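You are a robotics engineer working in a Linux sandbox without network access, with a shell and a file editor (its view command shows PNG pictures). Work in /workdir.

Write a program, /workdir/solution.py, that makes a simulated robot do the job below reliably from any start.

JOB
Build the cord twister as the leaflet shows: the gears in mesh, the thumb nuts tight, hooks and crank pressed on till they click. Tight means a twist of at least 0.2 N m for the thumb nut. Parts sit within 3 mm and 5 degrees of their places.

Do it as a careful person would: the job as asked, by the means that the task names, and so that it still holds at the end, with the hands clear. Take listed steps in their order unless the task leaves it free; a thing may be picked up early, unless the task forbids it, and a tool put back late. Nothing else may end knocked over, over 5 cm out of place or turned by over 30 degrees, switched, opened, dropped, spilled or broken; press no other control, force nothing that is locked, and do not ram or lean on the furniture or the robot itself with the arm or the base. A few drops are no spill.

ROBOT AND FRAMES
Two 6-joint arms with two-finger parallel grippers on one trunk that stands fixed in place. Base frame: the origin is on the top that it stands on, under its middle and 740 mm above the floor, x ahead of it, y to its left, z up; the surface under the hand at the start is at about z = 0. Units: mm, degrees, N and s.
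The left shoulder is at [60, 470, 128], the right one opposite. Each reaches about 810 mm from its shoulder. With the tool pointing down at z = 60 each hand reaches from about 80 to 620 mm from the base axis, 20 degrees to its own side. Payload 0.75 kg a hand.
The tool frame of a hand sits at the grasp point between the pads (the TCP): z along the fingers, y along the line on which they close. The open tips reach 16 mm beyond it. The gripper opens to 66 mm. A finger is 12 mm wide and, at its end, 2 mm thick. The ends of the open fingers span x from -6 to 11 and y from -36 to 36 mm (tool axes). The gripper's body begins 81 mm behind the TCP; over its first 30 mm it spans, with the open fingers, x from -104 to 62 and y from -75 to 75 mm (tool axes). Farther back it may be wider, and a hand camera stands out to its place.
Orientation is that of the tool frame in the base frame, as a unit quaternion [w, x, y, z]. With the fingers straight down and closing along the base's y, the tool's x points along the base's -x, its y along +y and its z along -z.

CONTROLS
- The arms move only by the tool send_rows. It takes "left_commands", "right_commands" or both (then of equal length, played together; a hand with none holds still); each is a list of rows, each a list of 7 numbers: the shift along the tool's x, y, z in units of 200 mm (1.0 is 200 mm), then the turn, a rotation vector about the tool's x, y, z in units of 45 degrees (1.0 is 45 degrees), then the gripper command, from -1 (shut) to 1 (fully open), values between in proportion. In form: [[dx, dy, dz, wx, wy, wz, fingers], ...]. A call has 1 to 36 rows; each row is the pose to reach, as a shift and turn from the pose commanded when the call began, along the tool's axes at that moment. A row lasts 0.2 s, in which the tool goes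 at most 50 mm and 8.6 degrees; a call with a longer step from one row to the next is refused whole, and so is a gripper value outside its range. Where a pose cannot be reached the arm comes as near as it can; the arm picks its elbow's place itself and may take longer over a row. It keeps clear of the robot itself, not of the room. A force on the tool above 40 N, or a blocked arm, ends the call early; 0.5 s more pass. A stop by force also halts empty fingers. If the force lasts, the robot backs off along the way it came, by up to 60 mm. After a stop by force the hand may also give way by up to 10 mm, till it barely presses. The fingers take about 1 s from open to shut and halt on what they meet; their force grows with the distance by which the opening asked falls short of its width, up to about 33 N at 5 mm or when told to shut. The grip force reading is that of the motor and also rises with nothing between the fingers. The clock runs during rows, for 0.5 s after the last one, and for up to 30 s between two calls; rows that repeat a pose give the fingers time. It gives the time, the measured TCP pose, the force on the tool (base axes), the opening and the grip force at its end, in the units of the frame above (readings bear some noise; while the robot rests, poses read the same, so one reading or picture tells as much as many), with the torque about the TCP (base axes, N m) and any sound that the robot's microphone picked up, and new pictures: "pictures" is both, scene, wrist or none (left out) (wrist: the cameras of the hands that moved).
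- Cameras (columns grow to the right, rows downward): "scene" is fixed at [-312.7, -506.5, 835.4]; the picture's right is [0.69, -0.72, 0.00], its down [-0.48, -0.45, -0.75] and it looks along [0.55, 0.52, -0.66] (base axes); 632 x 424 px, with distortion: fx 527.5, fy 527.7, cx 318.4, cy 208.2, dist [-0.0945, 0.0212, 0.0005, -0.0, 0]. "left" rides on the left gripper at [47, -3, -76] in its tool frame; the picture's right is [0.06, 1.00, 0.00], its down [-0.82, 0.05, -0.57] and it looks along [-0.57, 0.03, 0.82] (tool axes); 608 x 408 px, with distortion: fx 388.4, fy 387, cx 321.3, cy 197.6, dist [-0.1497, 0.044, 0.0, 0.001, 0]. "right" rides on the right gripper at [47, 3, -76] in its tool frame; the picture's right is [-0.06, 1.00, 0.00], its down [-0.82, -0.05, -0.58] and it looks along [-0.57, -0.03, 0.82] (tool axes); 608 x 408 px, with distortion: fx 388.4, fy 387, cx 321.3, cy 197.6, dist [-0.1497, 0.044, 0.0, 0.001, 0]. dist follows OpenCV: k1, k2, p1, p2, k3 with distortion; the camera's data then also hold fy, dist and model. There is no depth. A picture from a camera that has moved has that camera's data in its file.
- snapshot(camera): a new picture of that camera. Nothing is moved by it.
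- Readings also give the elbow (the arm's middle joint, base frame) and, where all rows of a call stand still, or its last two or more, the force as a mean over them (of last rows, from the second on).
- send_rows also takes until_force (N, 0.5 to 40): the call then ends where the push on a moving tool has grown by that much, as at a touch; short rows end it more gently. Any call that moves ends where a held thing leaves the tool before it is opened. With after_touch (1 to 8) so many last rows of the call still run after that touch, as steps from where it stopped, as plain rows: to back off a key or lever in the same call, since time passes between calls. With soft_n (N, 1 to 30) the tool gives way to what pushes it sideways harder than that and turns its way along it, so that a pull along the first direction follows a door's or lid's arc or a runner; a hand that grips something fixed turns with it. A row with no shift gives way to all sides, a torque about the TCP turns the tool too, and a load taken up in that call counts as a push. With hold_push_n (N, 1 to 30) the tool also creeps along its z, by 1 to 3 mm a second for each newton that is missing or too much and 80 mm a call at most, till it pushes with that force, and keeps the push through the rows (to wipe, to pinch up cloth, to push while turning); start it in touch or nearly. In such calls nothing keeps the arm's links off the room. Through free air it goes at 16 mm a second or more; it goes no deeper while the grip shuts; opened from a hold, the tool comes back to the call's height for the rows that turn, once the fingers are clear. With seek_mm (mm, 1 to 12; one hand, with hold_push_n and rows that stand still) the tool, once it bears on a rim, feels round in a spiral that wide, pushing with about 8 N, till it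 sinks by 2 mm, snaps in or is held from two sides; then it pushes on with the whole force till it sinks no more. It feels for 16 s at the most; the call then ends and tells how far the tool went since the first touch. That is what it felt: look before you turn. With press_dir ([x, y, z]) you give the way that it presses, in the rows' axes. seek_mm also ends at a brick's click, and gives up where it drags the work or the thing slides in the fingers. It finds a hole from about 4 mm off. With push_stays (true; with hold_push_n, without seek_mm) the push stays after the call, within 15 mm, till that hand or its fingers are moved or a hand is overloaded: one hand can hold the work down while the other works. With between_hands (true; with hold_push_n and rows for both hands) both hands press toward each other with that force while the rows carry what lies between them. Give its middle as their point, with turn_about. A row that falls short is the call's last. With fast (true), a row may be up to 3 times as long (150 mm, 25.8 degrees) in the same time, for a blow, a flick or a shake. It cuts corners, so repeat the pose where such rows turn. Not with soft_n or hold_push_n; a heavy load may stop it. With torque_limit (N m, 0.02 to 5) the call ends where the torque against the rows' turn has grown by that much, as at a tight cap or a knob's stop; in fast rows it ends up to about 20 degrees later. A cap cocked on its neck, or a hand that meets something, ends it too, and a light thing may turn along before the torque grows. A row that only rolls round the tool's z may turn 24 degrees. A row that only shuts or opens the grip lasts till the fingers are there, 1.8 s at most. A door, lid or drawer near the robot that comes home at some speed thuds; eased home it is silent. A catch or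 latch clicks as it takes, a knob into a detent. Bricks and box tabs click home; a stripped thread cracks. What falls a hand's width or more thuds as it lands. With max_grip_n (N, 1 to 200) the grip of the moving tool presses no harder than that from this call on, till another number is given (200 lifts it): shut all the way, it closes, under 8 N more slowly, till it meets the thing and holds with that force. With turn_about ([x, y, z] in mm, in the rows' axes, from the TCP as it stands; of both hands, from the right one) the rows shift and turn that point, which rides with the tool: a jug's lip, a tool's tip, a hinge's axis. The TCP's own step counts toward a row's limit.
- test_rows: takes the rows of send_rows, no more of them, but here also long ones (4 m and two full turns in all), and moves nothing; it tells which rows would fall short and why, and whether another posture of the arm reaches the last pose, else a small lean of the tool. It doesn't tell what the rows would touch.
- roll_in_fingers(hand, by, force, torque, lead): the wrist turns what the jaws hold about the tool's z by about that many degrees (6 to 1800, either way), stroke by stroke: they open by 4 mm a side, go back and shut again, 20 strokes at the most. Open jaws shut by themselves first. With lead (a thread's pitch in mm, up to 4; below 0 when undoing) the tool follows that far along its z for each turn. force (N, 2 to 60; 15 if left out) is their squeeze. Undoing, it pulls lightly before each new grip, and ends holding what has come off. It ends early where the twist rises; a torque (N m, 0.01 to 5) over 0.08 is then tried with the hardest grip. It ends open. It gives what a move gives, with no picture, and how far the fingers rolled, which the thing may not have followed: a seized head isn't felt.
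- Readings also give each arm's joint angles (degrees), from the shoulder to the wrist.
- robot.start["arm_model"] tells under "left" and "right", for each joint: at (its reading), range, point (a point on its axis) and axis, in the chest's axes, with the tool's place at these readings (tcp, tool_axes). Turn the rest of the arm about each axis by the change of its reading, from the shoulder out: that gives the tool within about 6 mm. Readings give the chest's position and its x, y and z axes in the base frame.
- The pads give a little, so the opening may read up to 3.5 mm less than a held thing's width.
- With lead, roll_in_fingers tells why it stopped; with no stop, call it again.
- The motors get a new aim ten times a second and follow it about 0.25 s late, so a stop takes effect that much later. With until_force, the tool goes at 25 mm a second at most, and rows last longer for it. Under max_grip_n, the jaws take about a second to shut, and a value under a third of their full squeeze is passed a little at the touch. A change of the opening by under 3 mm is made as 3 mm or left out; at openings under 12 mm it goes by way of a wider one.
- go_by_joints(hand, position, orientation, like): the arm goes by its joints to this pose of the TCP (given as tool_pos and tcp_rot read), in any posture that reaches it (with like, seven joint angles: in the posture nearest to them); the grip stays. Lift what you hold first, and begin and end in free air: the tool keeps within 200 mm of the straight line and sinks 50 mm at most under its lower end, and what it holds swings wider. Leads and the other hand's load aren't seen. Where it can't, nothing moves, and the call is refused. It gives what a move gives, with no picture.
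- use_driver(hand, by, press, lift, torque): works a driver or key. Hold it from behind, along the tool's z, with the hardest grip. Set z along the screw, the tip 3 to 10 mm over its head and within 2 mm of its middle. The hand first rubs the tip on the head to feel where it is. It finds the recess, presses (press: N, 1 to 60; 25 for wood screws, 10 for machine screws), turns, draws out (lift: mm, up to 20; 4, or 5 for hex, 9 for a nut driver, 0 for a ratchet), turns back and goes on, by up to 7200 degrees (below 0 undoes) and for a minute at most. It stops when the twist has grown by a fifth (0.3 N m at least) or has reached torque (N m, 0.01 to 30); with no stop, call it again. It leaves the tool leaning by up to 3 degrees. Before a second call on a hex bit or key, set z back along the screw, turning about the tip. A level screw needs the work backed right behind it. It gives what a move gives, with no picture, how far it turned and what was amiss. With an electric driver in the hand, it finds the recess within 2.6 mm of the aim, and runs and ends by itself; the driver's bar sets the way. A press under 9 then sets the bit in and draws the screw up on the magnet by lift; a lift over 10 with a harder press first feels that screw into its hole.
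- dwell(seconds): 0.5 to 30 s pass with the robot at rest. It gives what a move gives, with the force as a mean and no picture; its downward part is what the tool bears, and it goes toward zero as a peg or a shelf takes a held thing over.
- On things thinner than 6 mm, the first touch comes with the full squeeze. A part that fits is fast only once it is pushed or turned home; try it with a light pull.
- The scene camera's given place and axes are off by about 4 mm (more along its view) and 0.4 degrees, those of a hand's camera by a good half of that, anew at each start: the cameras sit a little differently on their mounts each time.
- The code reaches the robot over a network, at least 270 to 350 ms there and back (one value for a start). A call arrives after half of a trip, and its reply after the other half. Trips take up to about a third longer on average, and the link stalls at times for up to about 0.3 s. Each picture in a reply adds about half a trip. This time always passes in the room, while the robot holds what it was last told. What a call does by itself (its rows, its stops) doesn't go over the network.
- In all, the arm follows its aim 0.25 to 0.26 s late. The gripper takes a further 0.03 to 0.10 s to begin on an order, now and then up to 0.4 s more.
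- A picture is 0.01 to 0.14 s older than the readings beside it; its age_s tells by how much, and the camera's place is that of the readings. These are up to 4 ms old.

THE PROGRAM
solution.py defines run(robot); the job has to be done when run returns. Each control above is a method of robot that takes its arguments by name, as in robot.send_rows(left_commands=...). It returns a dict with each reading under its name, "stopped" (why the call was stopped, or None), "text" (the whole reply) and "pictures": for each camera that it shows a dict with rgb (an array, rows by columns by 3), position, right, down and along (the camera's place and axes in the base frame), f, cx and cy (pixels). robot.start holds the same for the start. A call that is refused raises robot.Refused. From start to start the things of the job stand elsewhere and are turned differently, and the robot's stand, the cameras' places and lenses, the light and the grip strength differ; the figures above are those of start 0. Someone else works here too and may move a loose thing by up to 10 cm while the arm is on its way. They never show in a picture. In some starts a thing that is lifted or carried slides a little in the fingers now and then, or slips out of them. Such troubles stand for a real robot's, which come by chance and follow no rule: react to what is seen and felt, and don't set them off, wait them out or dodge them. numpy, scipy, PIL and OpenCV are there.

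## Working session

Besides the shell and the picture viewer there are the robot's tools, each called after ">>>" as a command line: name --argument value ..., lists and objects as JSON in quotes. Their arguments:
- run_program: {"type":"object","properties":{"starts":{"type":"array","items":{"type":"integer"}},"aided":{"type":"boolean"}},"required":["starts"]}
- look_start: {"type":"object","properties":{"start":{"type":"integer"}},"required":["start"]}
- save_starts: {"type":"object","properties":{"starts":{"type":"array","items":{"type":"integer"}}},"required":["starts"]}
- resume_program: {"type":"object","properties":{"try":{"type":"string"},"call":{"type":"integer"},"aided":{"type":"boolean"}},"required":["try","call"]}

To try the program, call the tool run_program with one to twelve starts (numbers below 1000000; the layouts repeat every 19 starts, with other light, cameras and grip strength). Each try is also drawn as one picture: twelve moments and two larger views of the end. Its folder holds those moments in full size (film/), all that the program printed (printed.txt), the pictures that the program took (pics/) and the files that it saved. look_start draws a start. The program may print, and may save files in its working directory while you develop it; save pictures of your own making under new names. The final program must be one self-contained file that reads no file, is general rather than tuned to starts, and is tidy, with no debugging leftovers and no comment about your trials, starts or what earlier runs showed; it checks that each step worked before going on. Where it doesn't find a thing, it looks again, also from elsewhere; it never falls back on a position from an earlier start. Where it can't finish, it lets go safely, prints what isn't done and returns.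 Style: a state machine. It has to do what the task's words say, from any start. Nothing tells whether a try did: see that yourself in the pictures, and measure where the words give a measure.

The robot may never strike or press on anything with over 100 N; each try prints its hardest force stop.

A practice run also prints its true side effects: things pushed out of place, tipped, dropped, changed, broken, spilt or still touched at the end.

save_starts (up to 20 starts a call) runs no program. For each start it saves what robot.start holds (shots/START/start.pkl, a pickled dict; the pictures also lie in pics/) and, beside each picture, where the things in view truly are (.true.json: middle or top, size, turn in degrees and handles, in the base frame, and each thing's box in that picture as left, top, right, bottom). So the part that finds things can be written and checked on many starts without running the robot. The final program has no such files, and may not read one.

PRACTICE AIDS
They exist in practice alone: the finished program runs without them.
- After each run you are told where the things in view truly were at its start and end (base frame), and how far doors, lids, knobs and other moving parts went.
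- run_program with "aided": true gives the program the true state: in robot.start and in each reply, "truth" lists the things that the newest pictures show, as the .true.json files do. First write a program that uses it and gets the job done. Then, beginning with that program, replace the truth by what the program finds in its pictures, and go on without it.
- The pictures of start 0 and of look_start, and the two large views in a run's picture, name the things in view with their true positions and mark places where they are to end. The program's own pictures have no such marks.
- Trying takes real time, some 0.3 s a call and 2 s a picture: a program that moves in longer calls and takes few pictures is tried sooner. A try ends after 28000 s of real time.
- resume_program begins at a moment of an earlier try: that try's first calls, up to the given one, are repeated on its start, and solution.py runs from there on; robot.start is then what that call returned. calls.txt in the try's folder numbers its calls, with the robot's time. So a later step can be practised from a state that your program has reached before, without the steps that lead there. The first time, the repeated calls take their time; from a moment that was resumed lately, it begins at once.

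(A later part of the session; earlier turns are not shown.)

```bash
cd /workdir && sed -n 360,700p src/g_job.py
```

```text
        places = [self.base[:3, 3], *patches(shots, Look("green", 40, PLATE_TOP, 0.3, None, None), [
            np.zeros_like(shot.hidden, bool) for shot in shots])[:2]]
        poses = [flat(place, heading(self.base[:, 0]) + angle) for place in places for angle in range(-42, 43, 3)]
        fit = Fit(shots, marks, scan(shots[:2], marks, poses, 20)[0], (5, 5, 1, 0.2, 0.2, 3))
        self.note("base found", fit.support, step_between(self.base, fit.pose))
        if fit.support > 0.35:
            self.base = levelled(fit.pose)
        self.base_lost = False
        return self.recover

    # States: fetching a part

    def choose(self):
        if self.done == len(STEPS):
            return self.finish
        self.part = None
        if self.step in self.built:
            return self.reach_nut
        parts = [thing for thing in self.things if thing.kind == self.step.kind]
        if not parts:
            raise Trouble(f"no {self.step.kind} is to be seen")
        self.part = min(parts, key=lambda thing: norm(thing.middle - HOME["left"]) + 500 * self.doubt(thing))
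        return self.plan

    def plan(self):
        """Choose a grip: one to build the part in with, or else one to move it to where there is such a grip."""
        room = self.room()
        grip = self.final_grip(self.part, room)
        ways = [(*grip, self.left, True)] if grip else []
        for arm in (self.left, self.right) if not grip or grip[0] > 8 else ():
            for cost, choice, opening in self.grips(arm, self.part, room)[:3]:
                way = self.staging(arm, inv(grip_on(self.part, *choice)) @ self.part.pose, room)
                if way:
                    ways.append((cost + way[0] + 2, choice, opening, arm, False))
                    break
        if not ways:
            raise Trouble(f"the {self.part.kind} cannot be taken")
        _, self.choice, self.opening, arm, self.direct = min(ways, key=lambda way: way[0])
        self.use(arm)
        return self.locate

    def locate(self):
        """Look at the part from close by."""
        tool, pitch = grip_on(self.part, *self.choice), self.choice[1]
        yaw = heading(np.cross(tool[:3, 1], Z))
        poses = [backed(tool, 55)] if -40 < pitch <= 0 and self.part.upright else []
        poses += [viewpoint(apply(tool, pad_of(self.part.kind)), distance, yaw + aside, 35 + share * pitch)
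                  for aside in (0, 45, -45, 90, -90, 180) for share in (0.4, 0) for distance in (165, 210)]
        self.sighting = next(self.view_from(poses, 5), None)
        if self.sighting is None:
            self.arm.failures.append(tool)
            raise Trouble(f"the {self.part.kind} cannot be looked at")
        if self.relook([self.sighting], 10, (0, 180)):
            return self.grasp
        self.troubles += 0.5
        return self.plan if self.troubles < PATIENCE else self.finish

    def grasp(self):
        arm, part = self.arm, self.part
        arm.opening = self.opening
        self.travel(backed(grip_on(part, *self.choice), 36))
        arm.go(backed(grip_on(part, *self.choice), 12), picture=True)
        if not self.relook([self.sighting, arm.look()], 3, (0,)):
            raise Trouble(f"the {part.kind} has moved")
        self.descend(grip_on(part, *self.choice), (5, 0))
        tool = arm.pose
        arm.grip(SHUT)
        self.note("gripped", arm.gap, step_between(grip_on(part, *self.choice), tool))
        if not -4.5 < arm.gap - HOLDS[part.kind].width < 2:
            arm.failures.append(tool)
            raise Trouble(f"the {part.kind} is not in the fingers")
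        self.in_hand = inv(tool) @ part.pose
        self.in_hand[1, 3] -= apply(self.in_hand, HOLDS[part.kind].point)[1]
        arm.go(backed(tool, 40), pace=12, picture=True)
        self.measure_hold()
        return self.carry if self.direct else self.put_down

    def put_down(self):
        """Set the part on a free spot, from where the left hand takes it anew."""
        arm, way = self.arm, self.staging(self.arm, self.in_hand, self.room())
        if not way:
            raise Trouble(f"there is no room to put the {self.part.kind} down")
        _, goal, self.opening = way
        self.travel(shifted(goal @ inv(self.in_hand), Z * 30), picture=True)
        self.measure_hold()
        tool = goal @ inv(self.in_hand)
        arm.go(shifted(tool, Z * 4), pace=10)
        arm.go(shifted(tool, -Z * 1.5), pace=4, pressing=True)
        arm.relax()
        self.part.pose = shifted(goal, (arm.pose - tool)[:3, 3] * (1, 1, 0))
        self.note("put", self.part.middle, step_between(tool, arm.pose))
        self.let_go(self.opening)
        self.troubles += 0.5
        return self.plan if self.troubles < PATIENCE else self.finish

    # States: building a part in

    def carry(self):
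        """Bring the part over its seat, and measure both from there."""
        step, way = self.step, self.placing(self.in_hand, self.room())
        if not way:
            return self.put_down
        _, self.seat, self.opening = way
        self.travel(shifted(self.base @ self.seat @ inv(self.in_hand), Z * (step.entry + 22 - step.seat)), picture=True)
        self.measure_hold()
        self.seated = self.measure_base(self.arm.look()) @ self.seat @ inv(self.in_hand)
        if norm(step_between(self.arm.pose, self.seated)[3:]) > 3:
            self.arm.go(self.over(step.entry + 16), pace=12, picture=True)
            self.measure_hold()
            self.seated = self.measure_base(self.arm.look()) @ self.seat @ inv(self.in_hand)
        return self.insert

    def over(self, height):
        """The tool pose that has the held part over its seat at this height."""
        return shifted(self.seated, Z * (height - self.step.seat))

    def height(self):
        return self.step.seat + ((self.arm.pose - self.seated) @ self.in_hand)[2, 3]

    def work_in(self, height):
        """If the held part has stuck above a height, feel round and twist it under a light push until it sinks."""
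        arm, stuck = self.arm, self.height()
        if stuck < height:
            return
        start, twist = self.over(stuck - 4) @ self.in_hand, 180 / TEETH.get(self.step.kind, 120)
        for angles in np.arange(0, 1440, 30).reshape(-1, 6):
            poses = [nudged(start, np.r_[(0.5 + angle / 700) * towards(angle), 0, 0, twist * np.sin(np.radians(angle))])
                     for angle in angles]
            arm.follow([arm.solve(pose @ inv(self.in_hand)) for pose in poses], pressing=True)
            self.note("wiggle", self.height(), arm.push)
            if self.height() < max(stuck - 2.5, height - 1):
                self.seated = shifted(arm.pose, Z * (self.step.seat - self.height()))
                return
        raise Trouble(f"the {self.step.kind} does not go on")

    def insert(self):
        arm, step = self.arm, self.step
        self.descend(self.over(step.entry + 1.5))
        self.note("over", step_between(self.over(step.entry + 1.5) @ self.in_hand, arm.pose @ self.in_hand))
        first, last = step.entry - 7, step.rest - 2.5
        for height in np.linspace(first, last, 2 + int((first - last) / 12)):
            arm.go(self.over(height), pace=6, pressing=True)
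            self.note("down", height, self.height(), step_between(self.seated, arm.pose)[:2], arm.push)
            self.work_in(max(height, step.rest) + 4.5)
        arm.clicked = False
        if step.kind == "hook":
            self.push(24)
        else:
            arm.relax()
        self.fast = arm.clicked or step.rest == step.seat
        self.things.remove(self.part)
        self.built[step] = Thing(step.kind, self.seat if self.fast else shifted(self.seat, Z * (step.rest - step.seat)))
        self.let_go(self.opening)
        return self.check

    def check(self):
        """See that the part of this step is in its place, and go on with it or with the next one."""
        step, thing = self.step, self.built[self.step]
        self.use(self.left)
        for shot in self.view_round(self.base[:3, 3] + Z * 10, 230, 3):
            base = self.measure_base(shot, thing, (3, 3, 0.7, 0.15, 0.15, 2))
            self.base = levelled(base)
            fit = self.measure_built(shot, base, thing)
            found = inv(base) @ fit.pose
            if fit.support > 0.4 and norm(found[:2, 3] - step.place) < 3 and found[2, 3] < thing.pose[2, 3] + 3.5:
                break
        else:
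            return self.mend(self.base @ found if fit.support > 0.5 else None)
        if step.kind != "cover":
            thing.pose = flat(thing.pose[:3, 3], heading(found[:, 0]))
        if not self.fast:
            return self.reach_nut if step.kind == "nut" else self.press
        if step.kind in TEETH and self.done:
            middle = self.built[STEPS[0]]
            middle.pose = flat(middle.pose[:3, 3], heading((inv(base) @ self.measure_built(shot, base, middle).pose)[:, 0]))
        self.done += 1
        self.troubles, self.fast, self.left.failures, self.right.failures = 0, False, [], []
        return self.choose

    def mend(self, pose):
        """The next state for a part that is not in its place: it stands proud at a pose, or it is gone."""
        step = self.step
        self.troubles += 1
        if self.troubles > PATIENCE:
            return self.finish
        if pose is not None and step.kind in PRESSES:
            return self.press
        if pose is not None and step.kind == "nut":
            self.built[step].pose, self.fast = flat((*step.place, step.rest)), False
            return self.reach_nut
        self.part = Thing(step.kind, self.base @ self.built.pop(step).pose if pose is None else pose)
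        self.built.pop(step, None)
        self.things.append(self.part)
        return self.seek if pose is None else self.plan

    def press(self):
        """Press the part home with the fingertips."""
        arm, step, thing = self.arm, self.step, self.built[self.step]
        height, opening, force = PRESSES[step.kind]
        room, ways = self.room(thing), []
        for yaw in range(0, 360, 180 if step.kind == "hook" else 15):
            hold = tips_at(Z * height, yaw, PAD_X)
            cost = strain(arm, self.base @ thing.pose @ hold, opening)
            if cost is not None and room.clearance(self.base @ thing.pose @ hold, WIDE / 2) > 0:
                ways.append((cost + abs(arm.solve(self.base @ thing.pose @ hold)[5]) / 400, hold))
        if not ways:
            raise Trouble(f"the {step.kind} cannot be pressed")
        hold = min(ways, key=lambda way: way[0])[1]
        arm.opening = WIDE
        self.travel(shifted(self.base @ thing.pose @ hold, Z * 45), picture=True)
        tool = self.measure_base(arm.look(), thing) @ thing.pose @ hold
        arm.grip(opening)
        self.descend(shifted(tool, Z * 2.5), (26, 8, 0))
        arm.clicked = False
        self.push(force)
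        self.rise()
        self.fast = arm.clicked or step.kind == "cover"
        if not self.fast:
            raise Trouble(f"the {step.kind} has not clicked")
        thing.pose[2, 3] = step.seat
        return self.check

    # States: screwing a nut down

    def reach_nut(self):
        """Come over the nut with the wrist wound back, and find how far there is room to turn."""
        self.use(self.left)
        arm, room = self.arm, self.room()
        self.nut, self.turned = apply(self.base, self.built[self.step].pose[:3, 3]), 0
        joints = arm.solve(tips_at(self.nut + Z * 5, 0, 0))
        if joints is None:
            raise Trouble("the nut is out of reach")
        poses = {roll: true_pose(arm.side, np.r_[joints[:5], roll], arm.errors) for roll in range(-165, 166, 15)}
        runs = itertools.groupby(poses, lambda roll: room.clearance(poses[roll], NUT_OPENING) > 1)
        rolls = max((list(run) for free, run in runs if free), key=len, default=[])
        if len(rolls) < 5:
            raise Trouble("there is no room to turn the nut")
        self.stroke = rolls[0], rolls[-1]
        arm.opening = NUT_OPENING
        self.travel(shifted(poses[rolls[0]], Z * 22))
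        return self.screw

    def take_nut(self):
        """Wind the open hand back, centre it on the nut and shut it. Returns the twist of the wrist's own friction."""
        arm = self.arm
        arm.grip(NUT_OPENING)
        arm.roll(self.stroke[0] - arm.joints[5], picture=True)
        drag, shot = np.clip(abs(arm.twist), 0.04, 0.12), arm.look()
        pose, _ = scan([shot], SHAPES["nut"], [frame(self.nut)], 8)
        fit = Fit([shot], SHAPES["nut"], pose, (2, 2, 2, 0.3, 0.3, 0.01), (8, 5, 3, 2))
        self.note("nut", shot, fit)
        if fit.support < 0.45:
            raise Trouble("the nut is not on its post")
        self.base = shifted(self.base, (fit.pose[:3, 3] - self.nut) * (1, 1, 0))
        self.nut = fit.pose[:3, 3]
        goal = tips_at(self.nut + Z * 5, heading(-arm.pose[:, 0]), 0)
        miss = step_between(arm.pose, goal)
        if norm(miss[2:5]) > 1.2 or norm(miss[:2]) > 2.5:
            arm.go(shifted(goal, Z * 4), pace=6)
            arm.go(goal, pace=6)
        arm.settle(goal)
        arm.grip(SHUT)
        self.note("shut", step_between(goal, arm.pose), arm.gap, drag)
        if arm.gap < HOLDS["nut"].width - 5:
            raise Trouble("the nut is not in the fingers")
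        return drag

    def screw(self):
        """One long stroke, under a light push until the nut has taken to its thread."""
        arm = self.arm
        self.take_nut()
        if not self.turned and self.built[self.step].pose[2, 3] > COVER_TOP:
            arm.go(shifted(arm.pose, -Z * 2.5), pace=6, pressing=True)
        start = arm.joints[5]
        arm.roll(self.stroke[1] - start, torque_limit=0.2)
        self.turned += arm.joints[5] - start
        self.note("stroke", arm.joints[5] - start, self.turned, arm.twist, arm.push)
        if arm.reply["stopped"]:
            return self.tighten
        if self.turned > 9 * 360:
            raise Trouble("the nut does not get tight")
        return self.screw

    def tighten(self):
        """Turn on by small steps until the nut is well tight or the fingers slip on it."""
        arm, drag, twists = self.arm, self.take_nut(), [0.0]
        while len(twists) < 16 and twists[-1] < VERY_TIGHT and not (max(twists) > TIGHT and twists[-1] < max(twists) - 0.1):
            arm.roll(4, 2.1)
            twists.append(arm.twist - drag)
        self.note("twists", np.array(twists))
        if max(twists) < TIGHT:
            self.turned += 360
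            return self.screw
        self.built[self.step].pose[2, 3], self.fast = COVER_TOP, True
        self.let_go(NUT_OPENING)
        return self.check

    # States: troubles and the end

    def recover(self):
        """Get the hand clear, and take the step up again from where things are now."""
        arm = self.arm
        if not self.holding:
            if self.in_hand is not None:
                self.part.pose, self.in_hand = arm.pose @ self.in_hand, None
            if arm.opening == SHUT:
                arm.grip(min(WIDE, arm.gap + 14))
        if arm.pose[2, 3] < 100:
            self.rise()
        if self.base_lost:
            return self.seek_base
        if self.step in self.built:
            return self.check
        if self.holding:
            return self.carry if self.direct and self.troubles % 4 < 3 else self.put_down
        return self.survey if self.part is None else self.seek

    def finish(self):
        """Set down what is still held, and take both hands out of the way."""
        arm = self.arm
        if self.holding and self.troubles < PATIENCE + 2:
            self.put_down()
        elif self.holding:
            arm.go(shifted(arm.pose, -Z * self.room().clearance(arm.pose, arm.gap, False, self.load())), pace=6)
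        if arm.opening == SHUT:
            self.let_go(min(WIDE, arm.gap + 14))
        self.use(None)

    def note(self, *words):
        pass


def run(robot):
    Job(robot).work()
```

```bash
cd /workdir && cat dev/devhead.py dv.py tmp/n.py tmp/v.py tmp/sv.py tmp/det.py tmp/cmp.py; ls runs; ls tmp | head -100
```

```text
import pickle as _pickle, time as _time, traceback as _tb, copy as _copy
np.set_printoptions(suppress=True, linewidth=200, precision=2)


class Rec:
    def __init__(s, r):
        s.r = r; s.start = r.start; s.log = []; s.Refused = r.Refused; s.add('start', {}, r.start)

    def add(s, n, k, o):
        o = dict(o)
        if o.get('pictures'): o['pictures'] = {c: dict(p, rgb=cv2.imencode('.png', p['rgb'])[1]) for c, p in o['pictures'].items()}
        s.log.append(dict(name=n, args=k, o=o))

    def __getattr__(s, n):
        def f(**k):
            o = getattr(s.r, n)(**k); s.add(n, k, o); return o
        return f

    def save(s):
        _pickle.dump(s.log, open('log.pkl', 'wb'))


def _overlay(v, solids, pose, others=(), crop=None, scale=1, text=''):
    im = np.clip(v.image, 0, 255).astype(np.uint8)
    if scale != 1: im = cv2.resize(im, None, fx=scale, fy=scale, interpolation=cv2.INTER_CUBIC)
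    P = outline(v, solids, pose, others)[0]
    for u in v.pixels(apply(pose, P)): cv2.circle(im, tuple(int(x) for x in ((u + 0.5) * scale - 0.5) * 16), 8, (0, 255, 255), -1, cv2.LINE_AA, 4)
    im = im[::-1, ::-1].copy(); cv2.putText(im, str(text), (3, 14), 0, 0.45, (255, 0, 255), 1)
    return im


class Halt(Exception): pass


class Dev(Job):
    out = None; count = 0; offset = 0; stop = staticmethod(lambda job, name: False); errors = []
    def n(s): return len(s.robot.log) - 1 + Dev.offset
    def say(s, *w):
        Dev.out.write('%d %s\n' % (s.n(), ' '.join(str(x) for x in w))); Dev.out.flush()

    def pic(s, im):
        Dev.count += 1
        cv2.imwrite('n%03d.jpg' % Dev.count, im[..., ::-1], [1, 88]); return 'n%03d' % Dev.count

    def note(s, what, *w):
        if what == 'relook':
            shots, t = w
            s.say(' relook', t.kind, '%.2f' % t.score, t.middle, 'moved', t.middle - s.part.middle, 'tilt %.1f' % tilt_of(t.pose), s.pic(_overlay(shots[-1], SHAPES[t.kind], t.pose, text='relook %.2f' % t.score)))
        elif what == 'hold':
            shot, f, old = w; new = inv(shot.tool) @ f.pose; c = frame(apply(inv(old), pad_of(s.part.kind)))
            s.say(' hold %.2f n%d' % (f.support, f.count), step_between(old @ c, new @ c), 'gap', s.arm.gap, s.pic(_overlay(shot, SHAPES[s.part.kind], f.pose, text='hold %.2f' % f.support)))
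        elif what == 'base':
            shot, f, others, marks = w
            s.say(' base %.2f n%d' % (f.support, f.count), step_between(s.base, f.pose), s.pic(_overlay(shot, marks, f.pose, others, text='base %.2f' % f.support)))
        elif what == 'nut':
            shot, f = w
            s.say(' nut %.2f' % f.support, f.pose[:3, 3], 'in tool', (inv(shot.tool) @ f.pose)[:3, 3], s.pic(_overlay(shot, SHAPES['nut'], f.pose)) if f.support < 0.6 else '')
        elif what == 'built':
            shot, f, t, base = w
            s.say(' built', t.kind, '%.2f n%d' % (f.support, f.count), step_between(t.pose, inv(base) @ f.pose), s.pic(_overlay(shot, SHAPES[t.kind], f.pose, text='built %.2f' % f.support)) if f.support < 0.6 else '')
        else:
            s.say(' ' + what, *w)

    def dump(s, name):
        d = dict(s.__dict__); d.pop('robot'); d['sighting'] = None
        arms = {}
        for k in ('left', 'right'):
            a = dict(d.pop(k).__dict__); a.pop('robot'); a.pop('reply'); arms[k] = a
        d['arm'] = s.arm.side
        enc = lambda t: None if t is None else dict(t.__dict__)
        d['part'] = s.things.index(s.part) if s.part in s.things else enc(s.part)
        d['things'] = [enc(t) for t in s.things]; d['ghosts'] = [enc(t) for t in s.ghosts]
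        d['built'] = {STEPS.index(k): enc(t) for k, t in s.built.items()}
        _pickle.dump((d, arms, name), open('state_%d.pkl' % s.n(), 'wb'))
        o = next(e['o'] for e in s.robot.log[::-1] if 'left_tool_pos' in e['o'])
        print(s.n(), o['time'], *o['left_tool_pos'], *o['right_tool_pos'], file=open('sigs.txt', 'a'))

    @classmethod
    def load_state(cls, robot, path):
        d, arms, name = _pickle.load(open(path, 'rb')); s = cls.__new__(cls)
        s.__dict__.update(ghosts=[], surveys=1, troubles=0, base_lost=False, fast=False, direct=True, sighting=None); s.__dict__.update(d); s.robot = robot
        for k in arms:
            a = Arm.__new__(Arm); a.failures, a.clicked = [], False; a.__dict__.update(arms[k]); a.robot = robot; a.read(dict(robot.start, pictures={})); setattr(s, k, a)
        def dec(x):
            t = Thing.__new__(Thing); t.__dict__.update(x); return t
        s.arm = getattr(s, d['arm']); s.things = [dec(x) for x in d['things']]; s.ghosts = [dec(x) for x in s.ghosts]
        if isinstance(d['built'], list): s.done = len(d['built']); d['built'] = dict(enumerate(d['built']))
        s.built = {STEPS[k]: dec(x) for k, x in d['built'].items()}
        s.part = None if d['part'] is None else s.things[d['part']] if isinstance(d['part'], int) else dec(d['part'])
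        Dev.offset = int(path.split('_')[-1].split('.')[0])
        return s, getattr(s, {'grasp': 'locate'}.get(name, name))

    def attempt(s, state):
        name = state.__name__
        s.dump(name)
        if Dev.stop(s, name): raise Halt
        t0 = _time.process_time()
        s.say(name.upper(), s.done, s.arm.side, s.part.kind if s.part else '', 't=%.0f' % s.robot.log[-1]['o'].get('time', 0))
        def inner():
            try: return state()
            except (Trouble, s.robot.Refused, ValueError) as e:
                s.say(' TROUBLE', type(e).__name__, e, _tb.format_exc()[-900:] if not isinstance(e, Trouble) else ''); raise
        inner.__name__ = name
        new = Job.attempt(s, inner)
        if name == 'survey': s.say(' things', [(t.kind, t.middle.round().tolist(), round(float(t.score), 2)) for t in s.things], s.left.errors, s.right.errors, 'leaflet', None if s.leaflet is None else s.leaflet[:2, 3])
        if name == 'plan': s.say(' choice', s.arm.side, s.choice, s.opening, s.direct)
        if _time.process_time() - t0 > 2: s.say(' cpu %.1f' % (_time.process_time() - t0))
        return new


def _find_state(o):
    import glob
    sig = np.r_[o['time'], o['left_tool_pos'], o['right_tool_pos']]; best = []
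    for f in sorted(glob.glob('/workdir/runs/*/sigs.txt')):
        for l in open(f):
            v = np.array(l.split(), float); best.append((norm((v[1:] - sig) * np.r_[0.02, np.ones(6)]), f.replace('sigs.txt', 'state_%d.pkl' % v[0])))
    d, f = min(best); print('resume', f[14:], round(d, 2)); return f


def drive(robot, resume=None, stop=lambda job, state: False, then=None, first=None):
    robot = Rec(robot); Dev.out = open('notes.txt', 'w'); Dev.stop = staticmethod(stop); job = None
    try:
        if robot.start['time'] > 0: job, state = Dev.load_state(robot, _find_state(robot.start)); state = getattr(job, resume) if resume else state
        else:
            job = Dev(robot); state = job.survey
        if first: state = first(job) or state
        try:
            while state: state = job.attempt(state)
        except Halt: pass
        if then: then(job)
    except Exception:
        print(_tb.format_exc()[-500:]); Dev.out.write(_tb.format_exc())
    finally:
        print('done', job and job.done, 'of', len(STEPS), 'calls', len(robot.log), 'cpu %.0f' % _time.process_time())
        robot.save(); Dev.out.close()
import sys,pickle,json,glob,time
sys.path.insert(0,'/workdir')
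from core import *
import core
from PIL import Image
np.set_printoptions(suppress=True,linewidth=200,precision=2)
def given(p):
    R=np.array([p['right'],p['down'],p['along']]).T;u,_,v=np.linalg.svd(R);return frame(p['position'],u@v)
def tool(o,h):
    q=o[h+'_tcp_rot'];return frame(o[h+'_tool_pos'],Rotation.from_quat([*q[1:],q[0]]).as_matrix())
def load(run):
    L=pickle.load(open(f'/workdir/runs/{run}/log.pkl','rb'))
    for e in L:
        for p in (e['o'].get('pictures') or {}).values():
            if p['rgb'].ndim<3: p['rgb']=cv2.imdecode(p['rgb'],1)
    return L
def sheet(ims,out='/workdir/tmp/a.png',cols=3,scale=1):
    ims=[cv2.resize(i,None,fx=scale,fy=scale,interpolation=cv2.INTER_CUBIC if scale>1 else cv2.INTER_AREA) if scale!=1 else i for i in ims]
    H=max(i.shape[0] for i in ims);W=max(i.shape[1] for i in ims)
    ims=[np.pad(i,((0,H-i.shape[0]),(0,W-i.shape[1]),(0,0))) for i in ims]
    while len(ims)%cols: ims.append(ims[0]*0)
    Image.fromarray(np.vstack([np.hstack(ims[i:i+cols]) for i in range(0,len(ims),cols)])).save(out)
def lab(im,t):
    im=np.ascontiguousarray(im);cv2.putText(im,str(t),(3,14),0,0.45,(255,0,255),1);return im
def overlay(v,solids,pose,others=(),crop=None,scale=2,text='',gain=1):
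    im=np.clip(v.image*gain,0,255).astype(np.uint8);im=cv2.resize(im,None,fx=scale,fy=scale,interpolation=cv2.INTER_CUBIC if scale>1 else cv2.INTER_AREA)
    P,n,pa,w=outline(v,solids,pose,others);uv=v.pixels(apply(pose,P))
    for u in uv: cv2.circle(im,tuple(np.int32(((u+0.5)*scale-0.5)*16)),8,(0,255,255),-1,cv2.LINE_AA,4)
    if crop:
        c=v.pixels(apply(pose,np.vstack([s.corners for s in solids])));c=(c.min(0)+c.max(0))/2*scale;k=int(crop*scale/2)
        im=np.pad(im,((k,k),(k,k),(0,0)));c=np.clip(np.int32(c),0,[im.shape[1]-2*k,im.shape[0]-2*k]);im=im[c[1]:c[1]+2*k,c[0]:c[0]+2*k]
    return lab(im[::-1,::-1].copy(),text)
from scipy.spatial import cKDTree
def shapefit(items,build,g,gprior,reaches=(6,4,3,2,2),verbose=True):
    """items: [views, guess, spread, extra]; build(g,extra)->solids"""
    g=np.array(g,float);g0=g.copy();gp=np.array(gprior,float);poses=[it[1] for it in items]
    for k,reach in enumerate(reaches):
        S=np.diag(1/gp**2);b=(g-g0)/gp**2;rs=[];fits=[]
        for it in items:
            f=Fit(it[0],build(g,it[3]),it[1],it[2],reaches=(20,12,8,5,3,2) if len(it)<5 else it[4]);fits.append(f)
            A=[];B=[];r=[]
            for v in it[0]:
                P,n,pa,w=outline(v,build(g,it[3]),f.pose);uv=v.pixels(apply(f.pose,P));off,ok=find_edges(v,uv,n,pa,reach);P,n,uv,off=P[ok],n[ok],uv[ok],off[ok]
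                A.append(np.array([((v.pixels(apply(f.pose@frame(e[:3],turn(e[3:])),P))-uv)*n).sum(1)/0.01 for e in np.eye(6)*0.01]).T);r.append(-off);Bs=[]
                for e in np.eye(len(g))*0.05:
                    P2,n2,_,_=outline(v,build(g+e,it[3]),f.pose);u2=v.pixels(apply(f.pose,P2));d,j=cKDTree(u2).query(uv)
                    Bs.append(np.where((d<1)&((n2[j]*n).sum(1)>0.97),((u2[j]-uv)*n).sum(1),0)/0.05)
                B.append(np.array(Bs).T)
            A,B,r=np.vstack(A),np.vstack(B),np.concatenate(r);w=1/(1+(r/max(reach/3,.6))**2);rs.append(r);A=A*w[:,None];B=B*w[:,None];r=r*w
            Pi=np.diag(1/np.array(it[2],float)**2);Hi=np.linalg.inv(A.T@A+Pi);S+=B.T@B-B.T@A@Hi@A.T@B;b+=B.T@r-B.T@A@Hi@(A.T@r+Pi@f.step)
        g=g-np.linalg.solve(S,b)
    if verbose: print(g,'+-',np.sqrt(np.diag(np.linalg.inv(S))),'med',np.median(abs(np.concatenate(rs))).round(2),'support',np.array([f.support for f in fits]))
    return g,fits

class Fake:
    def __init__(s,start): s.start=start
def shots006(st):
    """calibrated shots of an exploration run"""
    sys.path.insert(0,'/workdir/tmp');from cal import find_base
    L=load(f'006_start{st}');r=Fake(L[0]['o']);arms=[Arm(r,'left'),Arm(r,'right')];S=[];sight=[];B=None
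    for i,e in enumerate(L):
        if not e.get('tag') or not e['o'].get('pictures'): continue
        a=arms[e['h']=='right'];a.read(e['o']);s=a.look();s.i=i;s.tag=e['tag'];s.truth=e['o'].get('truth',[]);S.append(s)
        if s.tag=='base':
            f=find_base(s)
            if f and f.support>.7: sight.append((s,inv(s.tool)@f.pose,f.evidence));B=f.pose
    B=calibrate(arms,sight,B)
    for s in S: s.refresh()
    return arms,S,B
from dv import *
run=sys.argv[1];run=sorted(glob.glob('runs/*'))[-1][5:] if run=='last' else run
ims=[cv2.imread(f'runs/{run}/n{int(i):03d}.jpg')[...,::-1] for i in sys.argv[2:]]
sheet(ims,cols=2 if len(ims)<5 else 3,scale=1 if len(ims)<5 else 0.8)
from dv import *
run=sys.argv[1];L=load(run);ims=[]
for i in sys.argv[2:]:
    for k,p in L[int(i)]['o']['pictures'].items():
        if int(i) or k=='scene': ims.append(lab(p['rgb'].copy() if k=='scene' else p['rgb'][::-1,::-1].copy(),i))
sheet(ims,cols=2 if len(ims)<5 else 3,scale=1 if len(ims)<5 else 0.8)
from dv import *
import os
def survey(run):
    """calibrated survey shots of a dev run"""
    L=load(run);r=Fake(L[0]['o']);arms={k:Arm(r,k) for k in('left','right')}
    line=[l for l in open(f'runs/{run}/notes.txt') if ' things ' in l][0];n=int(line.split()[0])
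    d,A,name=pickle.load(open(f'runs/{run}/state_{n}.pkl','rb'));S=[]
    for k in arms: arms[k].errors=A[k]['errors']
    for e in L[1:n+1]:
        for k in (e['o'].get('pictures') or {}):
            if k in arms and 'left_tool_pos' in e['o']: arms[k].read(e['o']);S.append(arms[k].look())
    from cmp import truths
    return arms,S,d['base'],truths(L,n+1),L
def ortho(v,x0,x1,y0,y1,z,s=2):
    g=np.stack(np.meshgrid(np.arange(x1,x0,-1/s),np.arange(y1,y0,-1/s),[z],indexing='ij'),-1)[:,:,0];p=v.pixels(g)
    im=np.uint8(np.clip(v.colours(p)*v.clear(p)[...,None]*1.3,0,255));return im,v.clear(p).mean()
if __name__=='__main__':
    arms,S,B,T,L=survey('014_start8');ims=[]
    for c,w in(((60,470),170),((0,0),170)):
        O=[ortho(v,c[0]-w,c[0]+w,c[1]-w,c[1]+w,6,1.5)+(v,) for v in S];O.sort(key=lambda o:-o[1]/(norm(o[2].eye[:2]-c)+200))
        for im,_,v in O[:3]:
            im=np.ascontiguousarray(im)
            for r in (50,100,120): cv2.circle(im,(int(w*1.5),)*2,int(r*1.5),(255,0,255),1)
            ims.append(lab(im,v.eye.round()))
    sheet(ims,cols=3)
import sys; sys.path.insert(0,'/workdir')
from dv import *
NAME={'spacer sleeve':'sleeve','thumb nut':'nut','cord hook':'hook','hand crank':'crank','cover plate':'cover','display roll':'roll'}
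lay=pickle.load(open('tmp/layouts.pkl','rb'));ims=[]
for st in map(int,sys.argv[1:]):
    arms,S,B=shots006(st);t0=time.time();S=[s for s in S if s.tag in('survey','base')]
    fixed=[x.moved(B) for x in BASE]+ROBOT;Lf=find_leaflet(S,fixed);print(st,'leaflet',Lf[:2,3],heading(Lf[:,0]),time.time()-t0);fixed+=[x.moved(Lf) for x in LEAFLET]
    W={k:(5 if k in('small gear','nut','sleeve','hook') else 2) for k in LOOKS}
    T=find_things(S,W,fixed)
    for t in T:
        c=t.middle;d=min([(norm(c[:2]-x['centre'][:2]),c[2]-x['centre'][2],x['tilt']) for x in lay[st] if NAME.get(x['name'],x['name'])==t.kind]+[(999,0,0)])
        if t.kind=='hook': print('  ',t.kind,c.round(),'%.2f'%t.score,'d %.1f dz %.1f tilt %d/%d'%(*d,tilt_of(t.pose)))
        if t.kind in('hook','crank') or d[0]>12:
            for s in best_views(S,corners_of(t.solids),2): ims.append(overlay(s,SHAPES[t.kind],t.pose,crop=82,scale=2,text='%d %s %.2f'%(st,t.kind,t.score)))
    print(st,time.time()-t0)
sheet(ims,f'tmp/det{sys.argv[1]}.png',cols=10)
from dv import *
import re
NAMES={'twister base':'base','middle gear':'middle gear','crank gear':'crank gear','small gear':'small gear','spacer sleeve':'sleeve','cover plate':'cover','thumb nut':'nut','cord hook':'hook','hand crank':'crank','peg board':'peg board','display roll':'roll'}
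def truths(L,n=41):
    T=[]
    for e in L[:n]:
        for t in e['o'].get('truth',[]) or []:
            m=np.array(t['centre'])
            if not any(t['name']==u['name'] and norm(m-np.array(u['centre']))<8 for u in T): T.append(t)
    return T
if __name__=='__main__':
  for run in sys.argv[1:]:
    L=pickle.load(open(f'runs/{run}/log.pkl','rb'));line=[l for l in open(f'runs/{run}/notes.txt') if ' things ' in l][0]
    n=int(line.split()[0]);F=eval(line[line.index('[('):line.index(')]')+2]);T=[t for t in truths(L,n+1) if t['name'] in NAMES and t['name']!='twister base']
    out=[];used=set()
    for t in T:
        m=np.array(t['centre']);c=[(norm((np.array(f[1])-m)[:2]),i) for i,f in enumerate(F) if f[0]==NAMES[t['name']]]
        d,i=min(c) if c else (999,0)
        if d<20: used.add(i)
        else: out.append('MISS %s %s'%(NAMES[t['name']],m))
    out+=['FALSE %s'%(f,) for i,f in enumerate(F) if i not in used]
    print(run,len(T),out)
002_start1
003_start0
004_start0
004_start19
004_start38
005_start0
006_start10
006_start14
006_start18
006_start3
006_start9
007_start14
007_start3
007_start9
008_start3
008_start9
009_start3
009_start9
010_start3
011_start3
012_start3
013_start3
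014_start0
014_start1
014_start2
014_start4
014_start5
014_start6
014_start7
014_start8
015_start3
016_start3
017_start3
018_start3
019_start3
020_start3
021_start3
022_start3
023_start3
024_start3
025_start3
026_start3
027_start3
028_start3
029_start3
030_start3
031_start3
a.png
b.png
ba.pkl
ba.py
cal.pkl
cal.py
cal.txt
cal2.py
cmp.py
det.py
det14.png
det2.py
det3.png
det_14.pkl
det_3.pkl
fr.py
fr2.py
g.py
id.py
kin.py
kin2.py
lag.py
lay.py
layouts.pkl
map.py
map2.py
map3.py
map4.py
mapD.pkl
n.py
nut.py
o1
o2
parts.py
parts2.py
parts3.py
ps.txt
s10.pkl
s14.pkl
s18.pkl
s3.pkl
s9.pkl
scenes0.png
scenes1.png
sheet.py
src_old1
sv.py
v.py
x.py
```

View /workdir/start0/pics/000_scene.png

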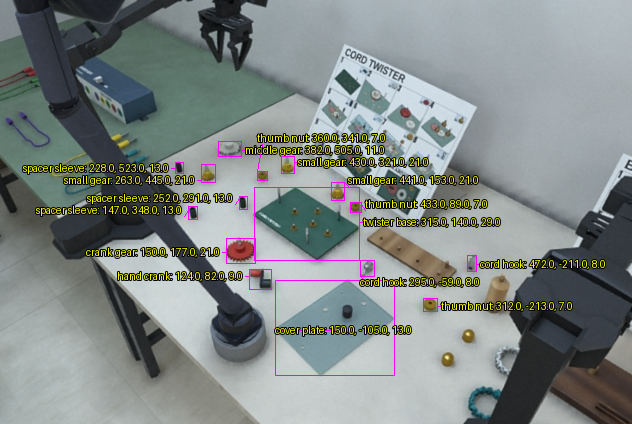

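```bash
cd /workdir && cut -c1-220 runs/031_start3/notes.txt | head -230
```

```text
246 LOCATE 9 left nut t=576
247  relook nut 0.89 [287.79 353.54   6.02] moved [ 0.13 -0.42 -2.03] tilt 0.1 n001
247 GRASP 9 left nut t=579
249  relook nut 0.89 [288.22 353.46   6.15] moved [ 0.43 -0.08  0.13] tilt 0.1 n002
252  gripped 24.6 [ 0.4   0.43  1.02  0.15 -0.25  0.32]
253  hold 0.96 n68 [-1.67  0.12 -0.67 -0.05  0.93 -0.01] gap 24.6 n003
253 CARRY 9 left nut t=588
254  hold 0.96 n66 [-0.09 -0.01  0.08 -0.05  1.09  0.23] gap 24.6 n004
254  base 0.86 n164 [ 0.6  -0.93 -0.7   0.04  0.03 -0.35] n005
254 INSERT 9 left nut t=591
259  over [-0.73  0.3  -2.04  0.36  0.37  0.17]
260  down 50.3 54.498981381548404 [ 1.58 -2.36] 5.7
261  down 44.5 47.56196436358286 [ 0.65 -1.37] 3.6
264 CHECK 9 left nut t=605
265  base 0.83 n316 [-0.06  0.02  0.15  0.18  0.03 -0.08] n006
265  built nut 0.91 n63 [-0.17  0.41 -1.36  0.04 -0.18  1.05] 
265 REACH_NUT 9 left nut t=607
267 SCREW 9 left nut t=618
269  nut 0.93 [263.88 229.89  45.43] in tool [-0.11  1.02 42.8 ] 
273  shut [-0.31  0.62 -0.27  0.67 -0.08  0.56] 23.0 0.06
275  stroke 330.9627279173841 330.9627279173841 0.13 7.7
275 SCREW 9 left nut t=632
277  nut 0.82 [263.51 229.86  44.72] in tool [ 1.09 -2.16 17.21] 
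280  shut [ 0.1  -0.01  0.55 -0.33 -0.21  0.01] 24.6 0.04
281  stroke 328.30660506522474 659.2693329826088 0.1 0.2
281 SCREW 9 left nut t=647
283  nut 0.83 [263.81 230.11  44.25] in tool [ 0.77 -1.32 20.09] 
287  shut [ 0.26 -0.71 -1.26 -0.39 -0.46 -0.01] 25.0 0.06
288  stroke 329.32492986320983 988.5942628458187 0.12 -0.4
288 SCREW 9 left nut t=662
290  nut 0.85 [263.63 230.    43.15] in tool [-1.11  0.16 20.44] 
293  shut [ 0.35 -0.43 -0.64 -0.2  -0.58 -0.16] 25.0 0.05
294  stroke 329.36150819051306 1317.9557710363317 0.15 -0.1
294 SCREW 9 left nut t=676
296  nut 0.78 [263.74 229.98  42.37] in tool [-0.63  0.19 20.84] 
297  shut [ 0.53 -0.83 -0.35 -0.27 -0.68  0.32] 23.0 0.08
298  stroke 329.5435512301117 1647.4993222664434 0.13 -0.3
298 SCREW 9 left nut t=687
300  nut 0.77 [263.64 229.89  41.36] in tool [-0.34 -0.14 21.35] 
301  shut [ 0.15 -0.13  0.15 -0.04 -0.55  0.26] 24.6 0.07
302  stroke 329.23240060627217 1976.7317228727156 0.1 0.2
302 SCREW 9 left nut t=699
304  nut 0.82 [263.48 229.93  40.39] in tool [-0.9  -0.09 22.11] 
307  shut [-0.18  0.23  1.02  0.11 -0.52  0.  ] 25.0 0.08
308  stroke 320.27711179431765 2297.008834667033 -0.04 0.6
308 TIGHTEN 9 left nut t=714
310  nut 0.08 [260.31 226.16  40.47] in tool [-3.18  7.44 24.22] n007
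310  TROUBLE Trouble the nut is not on its post 
310 RECOVER 9 left nut t=720
311 CHECK 9 left nut t=721
313  base 0.41 n150 [  8.81 -10.89   2.82   0.06  -0.16  -3.32] n008
313  built nut 0.00 n0 [ 0.85 -0.87  5.48  0.05  0.12 -0.16] n009
314  base 0.48 n159 [  3.67 -14.28  -1.39   0.08   0.1    0.02] n010
314  built nut 0.14 n7 [ 0.8   0.04  1.84 -0.05 -0.02  0.08] n011
315  base 0.79 n297 [-0.9  -5.14 -1.04  0.18  0.06 -0.25] n012
315  built nut 0.92 n60 [-0.82 -1.15 -5.85  0.18 -0.27 -0.07] 
315 REACH_NUT 9 left nut t=742
317 SCREW 9 left nut t=756
319  nut 0.96 [278.74 202.05  40.06] in tool [-3.03  2.07 50.58] 
322  shut [ 0.12 -0.03  0.5   0.2  -0.01 -0.14] 25.0 0.06
324  stroke 41.08846386146328 41.08846386146328 -0.13 -3.0
324 TIGHTEN 9 left nut t=766
326  nut 0.82 [278.21 202.65  39.66] in tool [-2.91 -0.61 21.11] 
331  shut [ 0.23 -0.16 -0.76  0.   -0.29  0.1 ] 24.6 0.05
335  twists [0.   0.24 0.25 0.27 0.16]
337 CHECK 9 left nut t=787
339  base 0.73 n282 [ 1.7  -1.61  0.07  0.13 -0.04  0.56] n013
339  built nut 0.97 n64 [-0.09  1.14 -1.2   0.07 -0.22 -0.7 ] 
339 CHOOSE 10 left nut t=796
339 PLAN 10 left nut t=796
339  choice left [330, 0, 0.0] 40 True
339 LOCATE 10 left nut t=796
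340  relook nut 0.92 [388.57 254.15   5.58] moved [ 0.3  -0.55 -1.61] tilt 0.1 n014
340 GRASP 10 left nut t=800
342  relook nut 0.86 [388.7  254.09   5.78] moved [ 0.12 -0.06  0.21] tilt 0.1 n015
349  gripped 23.0 [-0.63  0.96 -2.38 -0.33  0.62  0.16]
350  hold 0.94 n60 [ 0.14  0.15  0.4   0.03  1.29 -0.14] gap 23.0 n016
350 CARRY 10 left nut t=814
351  hold 0.95 n61 [ 0.02  0.01 -0.01  0.04  0.45 -0.17] gap 23.0 n017
351  base 0.81 n57 [ 0.45  0.06 -0.36  0.02  0.01 -0.13] n018
351 INSERT 10 left nut t=818
354  over [-0.21 -0.13  0.46  0.1   0.09  0.01]
355  down 50.3 54.789275497805036 [-0.73 -0.66] 8.3
356  down 44.5 46.56289740245113 [ 0.89 -1.66] 2.5
359 CHECK 10 left nut t=830
360  base 0.69 n304 [ 0.77 -0.33 -0.54 -0.01  0.02 -0.41] n019
360  built nut 0.62 n30 [ 0.9   0.73 -0.84 -0.06  0.09 -0.36] 
360 REACH_NUT 10 left nut t=832
362 SCREW 10 left nut t=843
364  nut 0.98 [335.58  57.96  45.01] in tool [-1.03 -0.61 46.02] 
368  shut [-0.13  0.59 -3.29  0.18  0.06 -0.04] 24.3 0.05
370  stroke 329.3984250056502 329.3984250056502 0.07 4.9
370 SCREW 10 left nut t=857
372  nut 0.86 [335.32  58.24  43.96] in tool [-1.06  0.6  17.27] 
376  shut [-0.08  0.52 -0.23 -0.13  0.01  0.08] 24.3 0.07
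377  stroke 329.3199933005916 658.7184183062418 0.13 2.3
377 SCREW 10 left nut t=872
379  nut 0.89 [335.49  57.92  43.43] in tool [ 1.12  0.13 19.41] 
382  shut [-0.06  0.53 -0.79 -0.2  -0.08  0.  ] 24.6 0.05
383  stroke 329.4151025995613 988.1335209058032 0.12 1.1
383 SCREW 10 left nut t=887
385  nut 0.83 [335.5   58.2   42.17] in tool [ 1.43  1.4  19.46] 
392  shut [ 0.41 -0.5  -0.7  -0.61  0.51  0.26] 24.6 0.08
393  stroke 328.3761023489201 1316.5096232547232 0.12 4.0
393 SCREW 10 left nut t=906
395  nut 0.86 [335.23  58.    41.46] in tool [-1.16 -0.15 20.38] 
402  shut [ 0.2   0.48 -0.86 -0.09  0.26 -0.16] 25.0 0.09
403  stroke 329.28447207225855 1645.7940953269817 0.12 4.1
403 SCREW 10 left nut t=924
405  nut 0.83 [335.53  58.2   40.4 ] in tool [ 0.71 -0.03 19.61] 
408  shut [ 0.17 -0.58  0.77 -0.41 -0.36 -0.1 ] 23.4 0.09
409  stroke 329.2550458994644 1975.0491412264462 0.07 4.5
409 SCREW 10 left nut t=939
411  nut 0.83 [335.33  58.09  39.57] in tool [-0.26  0.39 20.19] 
412  shut [ 0.27 -0.46 -1.22 -0.19 -0.23  0.51] 24.6 0.08
413  stroke 248.1270132792376 2223.176154505684 -0.28 2.0
413 TIGHTEN 10 left nut t=950
415  nut 0.88 [335.37  58.28  38.88] in tool [ 0.59  4.67 19.95] 
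418  shut [ 0.24 -0.33  0.73 -0.08  0.1   0.01] 25.0 0.06
424  twists [ 0.    0.17  0.11 -0.05  0.01  0.13  0.45]
426 CHECK 10 left nut t=971
427  base 0.71 n310 [ 0.92 -1.32 -0.44 -0.01  0.02  0.02] n020
427  built nut 0.64 n30 [ 0.88  0.76 -0.9   0.03  0.15 -0.21] 
427 CHOOSE 11 left nut t=979
427 PLAN 11 left nut t=979
427  choice left [285, 0, 0.0] 40 True
427 LOCATE 11 left nut t=979
428  relook nut 0.88 [122.81  28.18   5.6 ] moved [ 0.89 -0.83 -1.76] tilt 0.1 n021
428 GRASP 11 left nut t=983
430  relook nut 0.89 [122.71  27.96   6.01] moved [-0.09 -0.23  0.42] tilt 0.1 n022
434  gripped 25.0 [-0.31  0.14 -2.67 -0.16  0.12 -0.02]
435  hold 0.97 n70 [-1.51  0.17  0.17  0.03  2.22  0.05] gap 25.0 n023
435 CARRY 11 left nut t=993
436  hold 0.93 n68 [-0.01 -0.01  0.   -0.01  0.72  0.1 ] gap 25.0 n024
436  base 0.85 n149 [ 0.39 -0.12 -0.59 -0.01  0.   -0.1 ] n025
436 INSERT 11 left nut t=997
440  over [-0.04 -0.24 -0.62  0.07 -0.02  0.08]
441  down 50.3 55.82123567670295 [-0.48  0.23] 11.6
442  wiggle 55.96144088131763 1.3
443  wiggle 53.88827985281412 -0.4
444  wiggle 52.76564442244749 -4.7
445  down 44.5 47.25959014047542 [ 0.2  -0.33] 2.7
448 CHECK 11 left nut t=1016
449  base 0.68 n309 [ 0.08 -0.07 -0.52 -0.01  0.06  0.01] n026
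449  built nut 0.79 n27 [ 0.82 -0.63  0.77 -0.14  0.22  0.15] 
449 REACH_NUT 11 left nut t=1018
451 SCREW 11 left nut t=1029
453  nut 0.90 [231.83  55.41  45.18] in tool [-1.24 -0.78 45.45] 
458  shut [ 0.01  1.6  -3.44  0.34  0.17  0.03] 24.6 0.07
460  stroke 329.0544302455952 329.0544302455952 0.11 5.4
460 SCREW 11 left nut t=1045
462  nut 0.79 [231.84  55.63  44.53] in tool [ 1.08 -1.98 14.58] 
468  shut [ 0.09  0.26  0.25 -0.04 -0.09 -0.3 ] 24.6 0.1
469  stroke 328.4633647759282 657.5177950215234 0.1 2.5
469 SCREW 11 left nut t=1064
471  nut 0.92 [231.6   55.55  43.61] in tool [ 0.27 -2.56 20.82] 
474  shut [ 0.09 -0.4  -0.39  0.05 -0.49  0.15] 25.0 0.11
475  stroke 329.3031843979813 986.8209794195047 0.07 0.8
475 SCREW 11 left nut t=1077
477  nut 0.89 [231.85  55.57  42.85] in tool [-0.35 -0.73 20.84] 
481  shut [ 0.31 -1.23 -0.54 -0.03 -0.57  0.32] 23.4 0.08
482  stroke 329.31929121852386 1316.1402706380286 0.08 -0.5
482 SCREW 11 left nut t=1092
484  nut 0.88 [231.59  55.6   41.95] in tool [-0.89 -0.09 20.95] 
487  shut [-0.05  1.54 -0.44  0.78 -0.53 -0.41] 24.3 0.08
488  stroke 329.25838706562774 1645.3986577036562 0.14 -0.4
488 SCREW 11 left nut t=1106
490  nut 0.83 [230.11  56.87  40.95] in tool [-0.4  -0.33 21.35] 
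495  shut [ 0.18 -1.51 -0.14  0.37 -0.47 -0.17] 24.6 0.08
496  stroke 328.7044202869445 1974.1030779906007 0.08 -0.4
496 SCREW 11 left nut t=1122
498  nut 0.81 [229.97  56.82  39.94] in tool [-0.97 -0.11 21.76] 
500  shut [ 0.07  0.25  0.55  0.84 -0.29  0.25] 25.0 0.1
501  stroke 269.29852357430127 2243.401601564902 -0.22 1.4
501 TIGHTEN 11 left nut t=1134
503  nut 0.82 [228.77  57.7   39.37] in tool [-0.28  4.03 22.2 ] 
510  shut [ 0.33  0.35 -1.78 -0.39  0.23  0.13] 23.7 0.06
515  twists [0.   0.33 0.29 0.31 0.28 0.2 ]
517 CHECK 11 left nut t=1159
518  base 0.73 n353 [ 2.08 -2.55 -0.63  0.01  0.05 -1.1 ] n027
518  built nut 0.57 n23 [ 0.85 -0.21 -0.1   0.1   0.12  0.21] n028
518 CHOOSE 12 left nut t=1167
518 REACH_NUT 12 left  t=1167
520 SCREW 12 left  t=1178
522  nut 0.92 [278.67 203.71  39.48] in tool [-1.86  0.68 45.29] 
527  shut [-0.2   0.5  -1.8   0.13 -0.1   0.29] 24.3 0.04
528  stroke 5.7806197728056645 5.7806197728056645 -0.25 -1.4
528 TIGHTEN 12 left  t=1190
530  nut 0.77 [278.42 204.09  39.66] in tool [ 0.07 -0.3  19.13] 
533  shut [-0.06  0.08 -0.41 -0.23  0.15 -0.09] 24.6 0.09
543  twists [0.   0.25 0.2  0.26 0.19 0.13 0.   0.04 0.   0.3  0.42]
545 CHECK 12 left  t=1215
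546  base 0.67 n297 [ 1.75 -2.   -0.19  0.1   0.09 -0.09] n029
546  built nut 0.98 n65 [-0.28  0.23 -1.5   0.13 -0.43 -0.26] 
546 CHOOSE 13 left  t=1223
546 REACH_NUT 13 left  t=1223
548 SCREW 13 left  t=1234
550  nut 0.98 [332.63  58.12  38.86] in tool [-0.3  -1.7  45.87] 
554  shut [-0.1   0.85 -1.92  0.33  0.09  0.04] 25.0 0.04
555  stroke 33.66535979070525 33.66535979070525 -0.07 -1.9
555 TIGHTEN 13 left  t=1244
557  nut 0.84 [332.16  58.28  38.8 ] in tool [ 1.79  2.57 19.45] 
562  shut [-0.11  1.    1.45  0.08  0.13  0.01] 25.0 0.06
570  twists [ 0.    0.21  0.19  0.12  0.1  -0.04  0.11  0.35  0.38]
572 CHECK 13 left  t=1269
573  base 0.67 n316 [ 1.09 -1.33 -0.6   0.06  0.06 -0.03] n030
573  built nut 0.60 n28 [ 0.85  0.79 -0.83 -0.05  0.09 -0.19] n031
573 CHOOSE 14 left  t=1276
573 REACH_NUT 14 left  t=1276
575 SCREW 14 left  t=1287
577  nut 0.95 [228.82  57.77  39.35] in tool [-2.53  1.86 44.71] 
581  shut [-0.01  0.96 -2.55 -0.07  0.08  0.03] 23.4 0.09
582  stroke 4.3982148939957995 4.3982148939957995 -0.33 0.3
582 TIGHTEN 14 left  t=1297
584  nut 0.85 [228.84  57.63  39.62] in tool [ 2.16  0.66 18.56] 
587  shut [ 0.14 -0.54 -0.79 -0.38 -0.26 -0.33] 23.4 0.1
590  twists [0.   0.16 0.34 0.52]
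592 CHECK 14 left  t=1311
593  base 0.71 n324 [ 0.69 -1.53 -0.68 -0.02  0.07 -0.08] n032
593  built nut 0.70 n23 [-0.79 -0.63  3.66 -0.07  0.07  0.42] 
594  base 0.73 n281 [ 0.8   0.18 -1.42 -0.08  0.08  0.05] n033
594  built nut 1.00 n32 [ 0.67 -0.66  1.64 -0.14 -0.12 -0.34] 
594 CHOOSE 15 left  t=1323
594 PLAN 15 left hook t=1323
594  choice left [0, 20, 0] 30 False
594 LOCATE 15 left hook t=1323
595  relook hook 0.68 [452.36 147.67   7.57] moved [ 0.53 -0.2  -0.13] tilt 88.5 n034
595 GRASP 15 left hook t=1329
597  relook hook 0.74 [452.15 147.2    6.92] moved [-0.22 -0.47 -0.64] tilt 90.4 n035
600  gripped 14.7 [-0.33  0.61 -0.96  0.07 -0.03  0.13]
```

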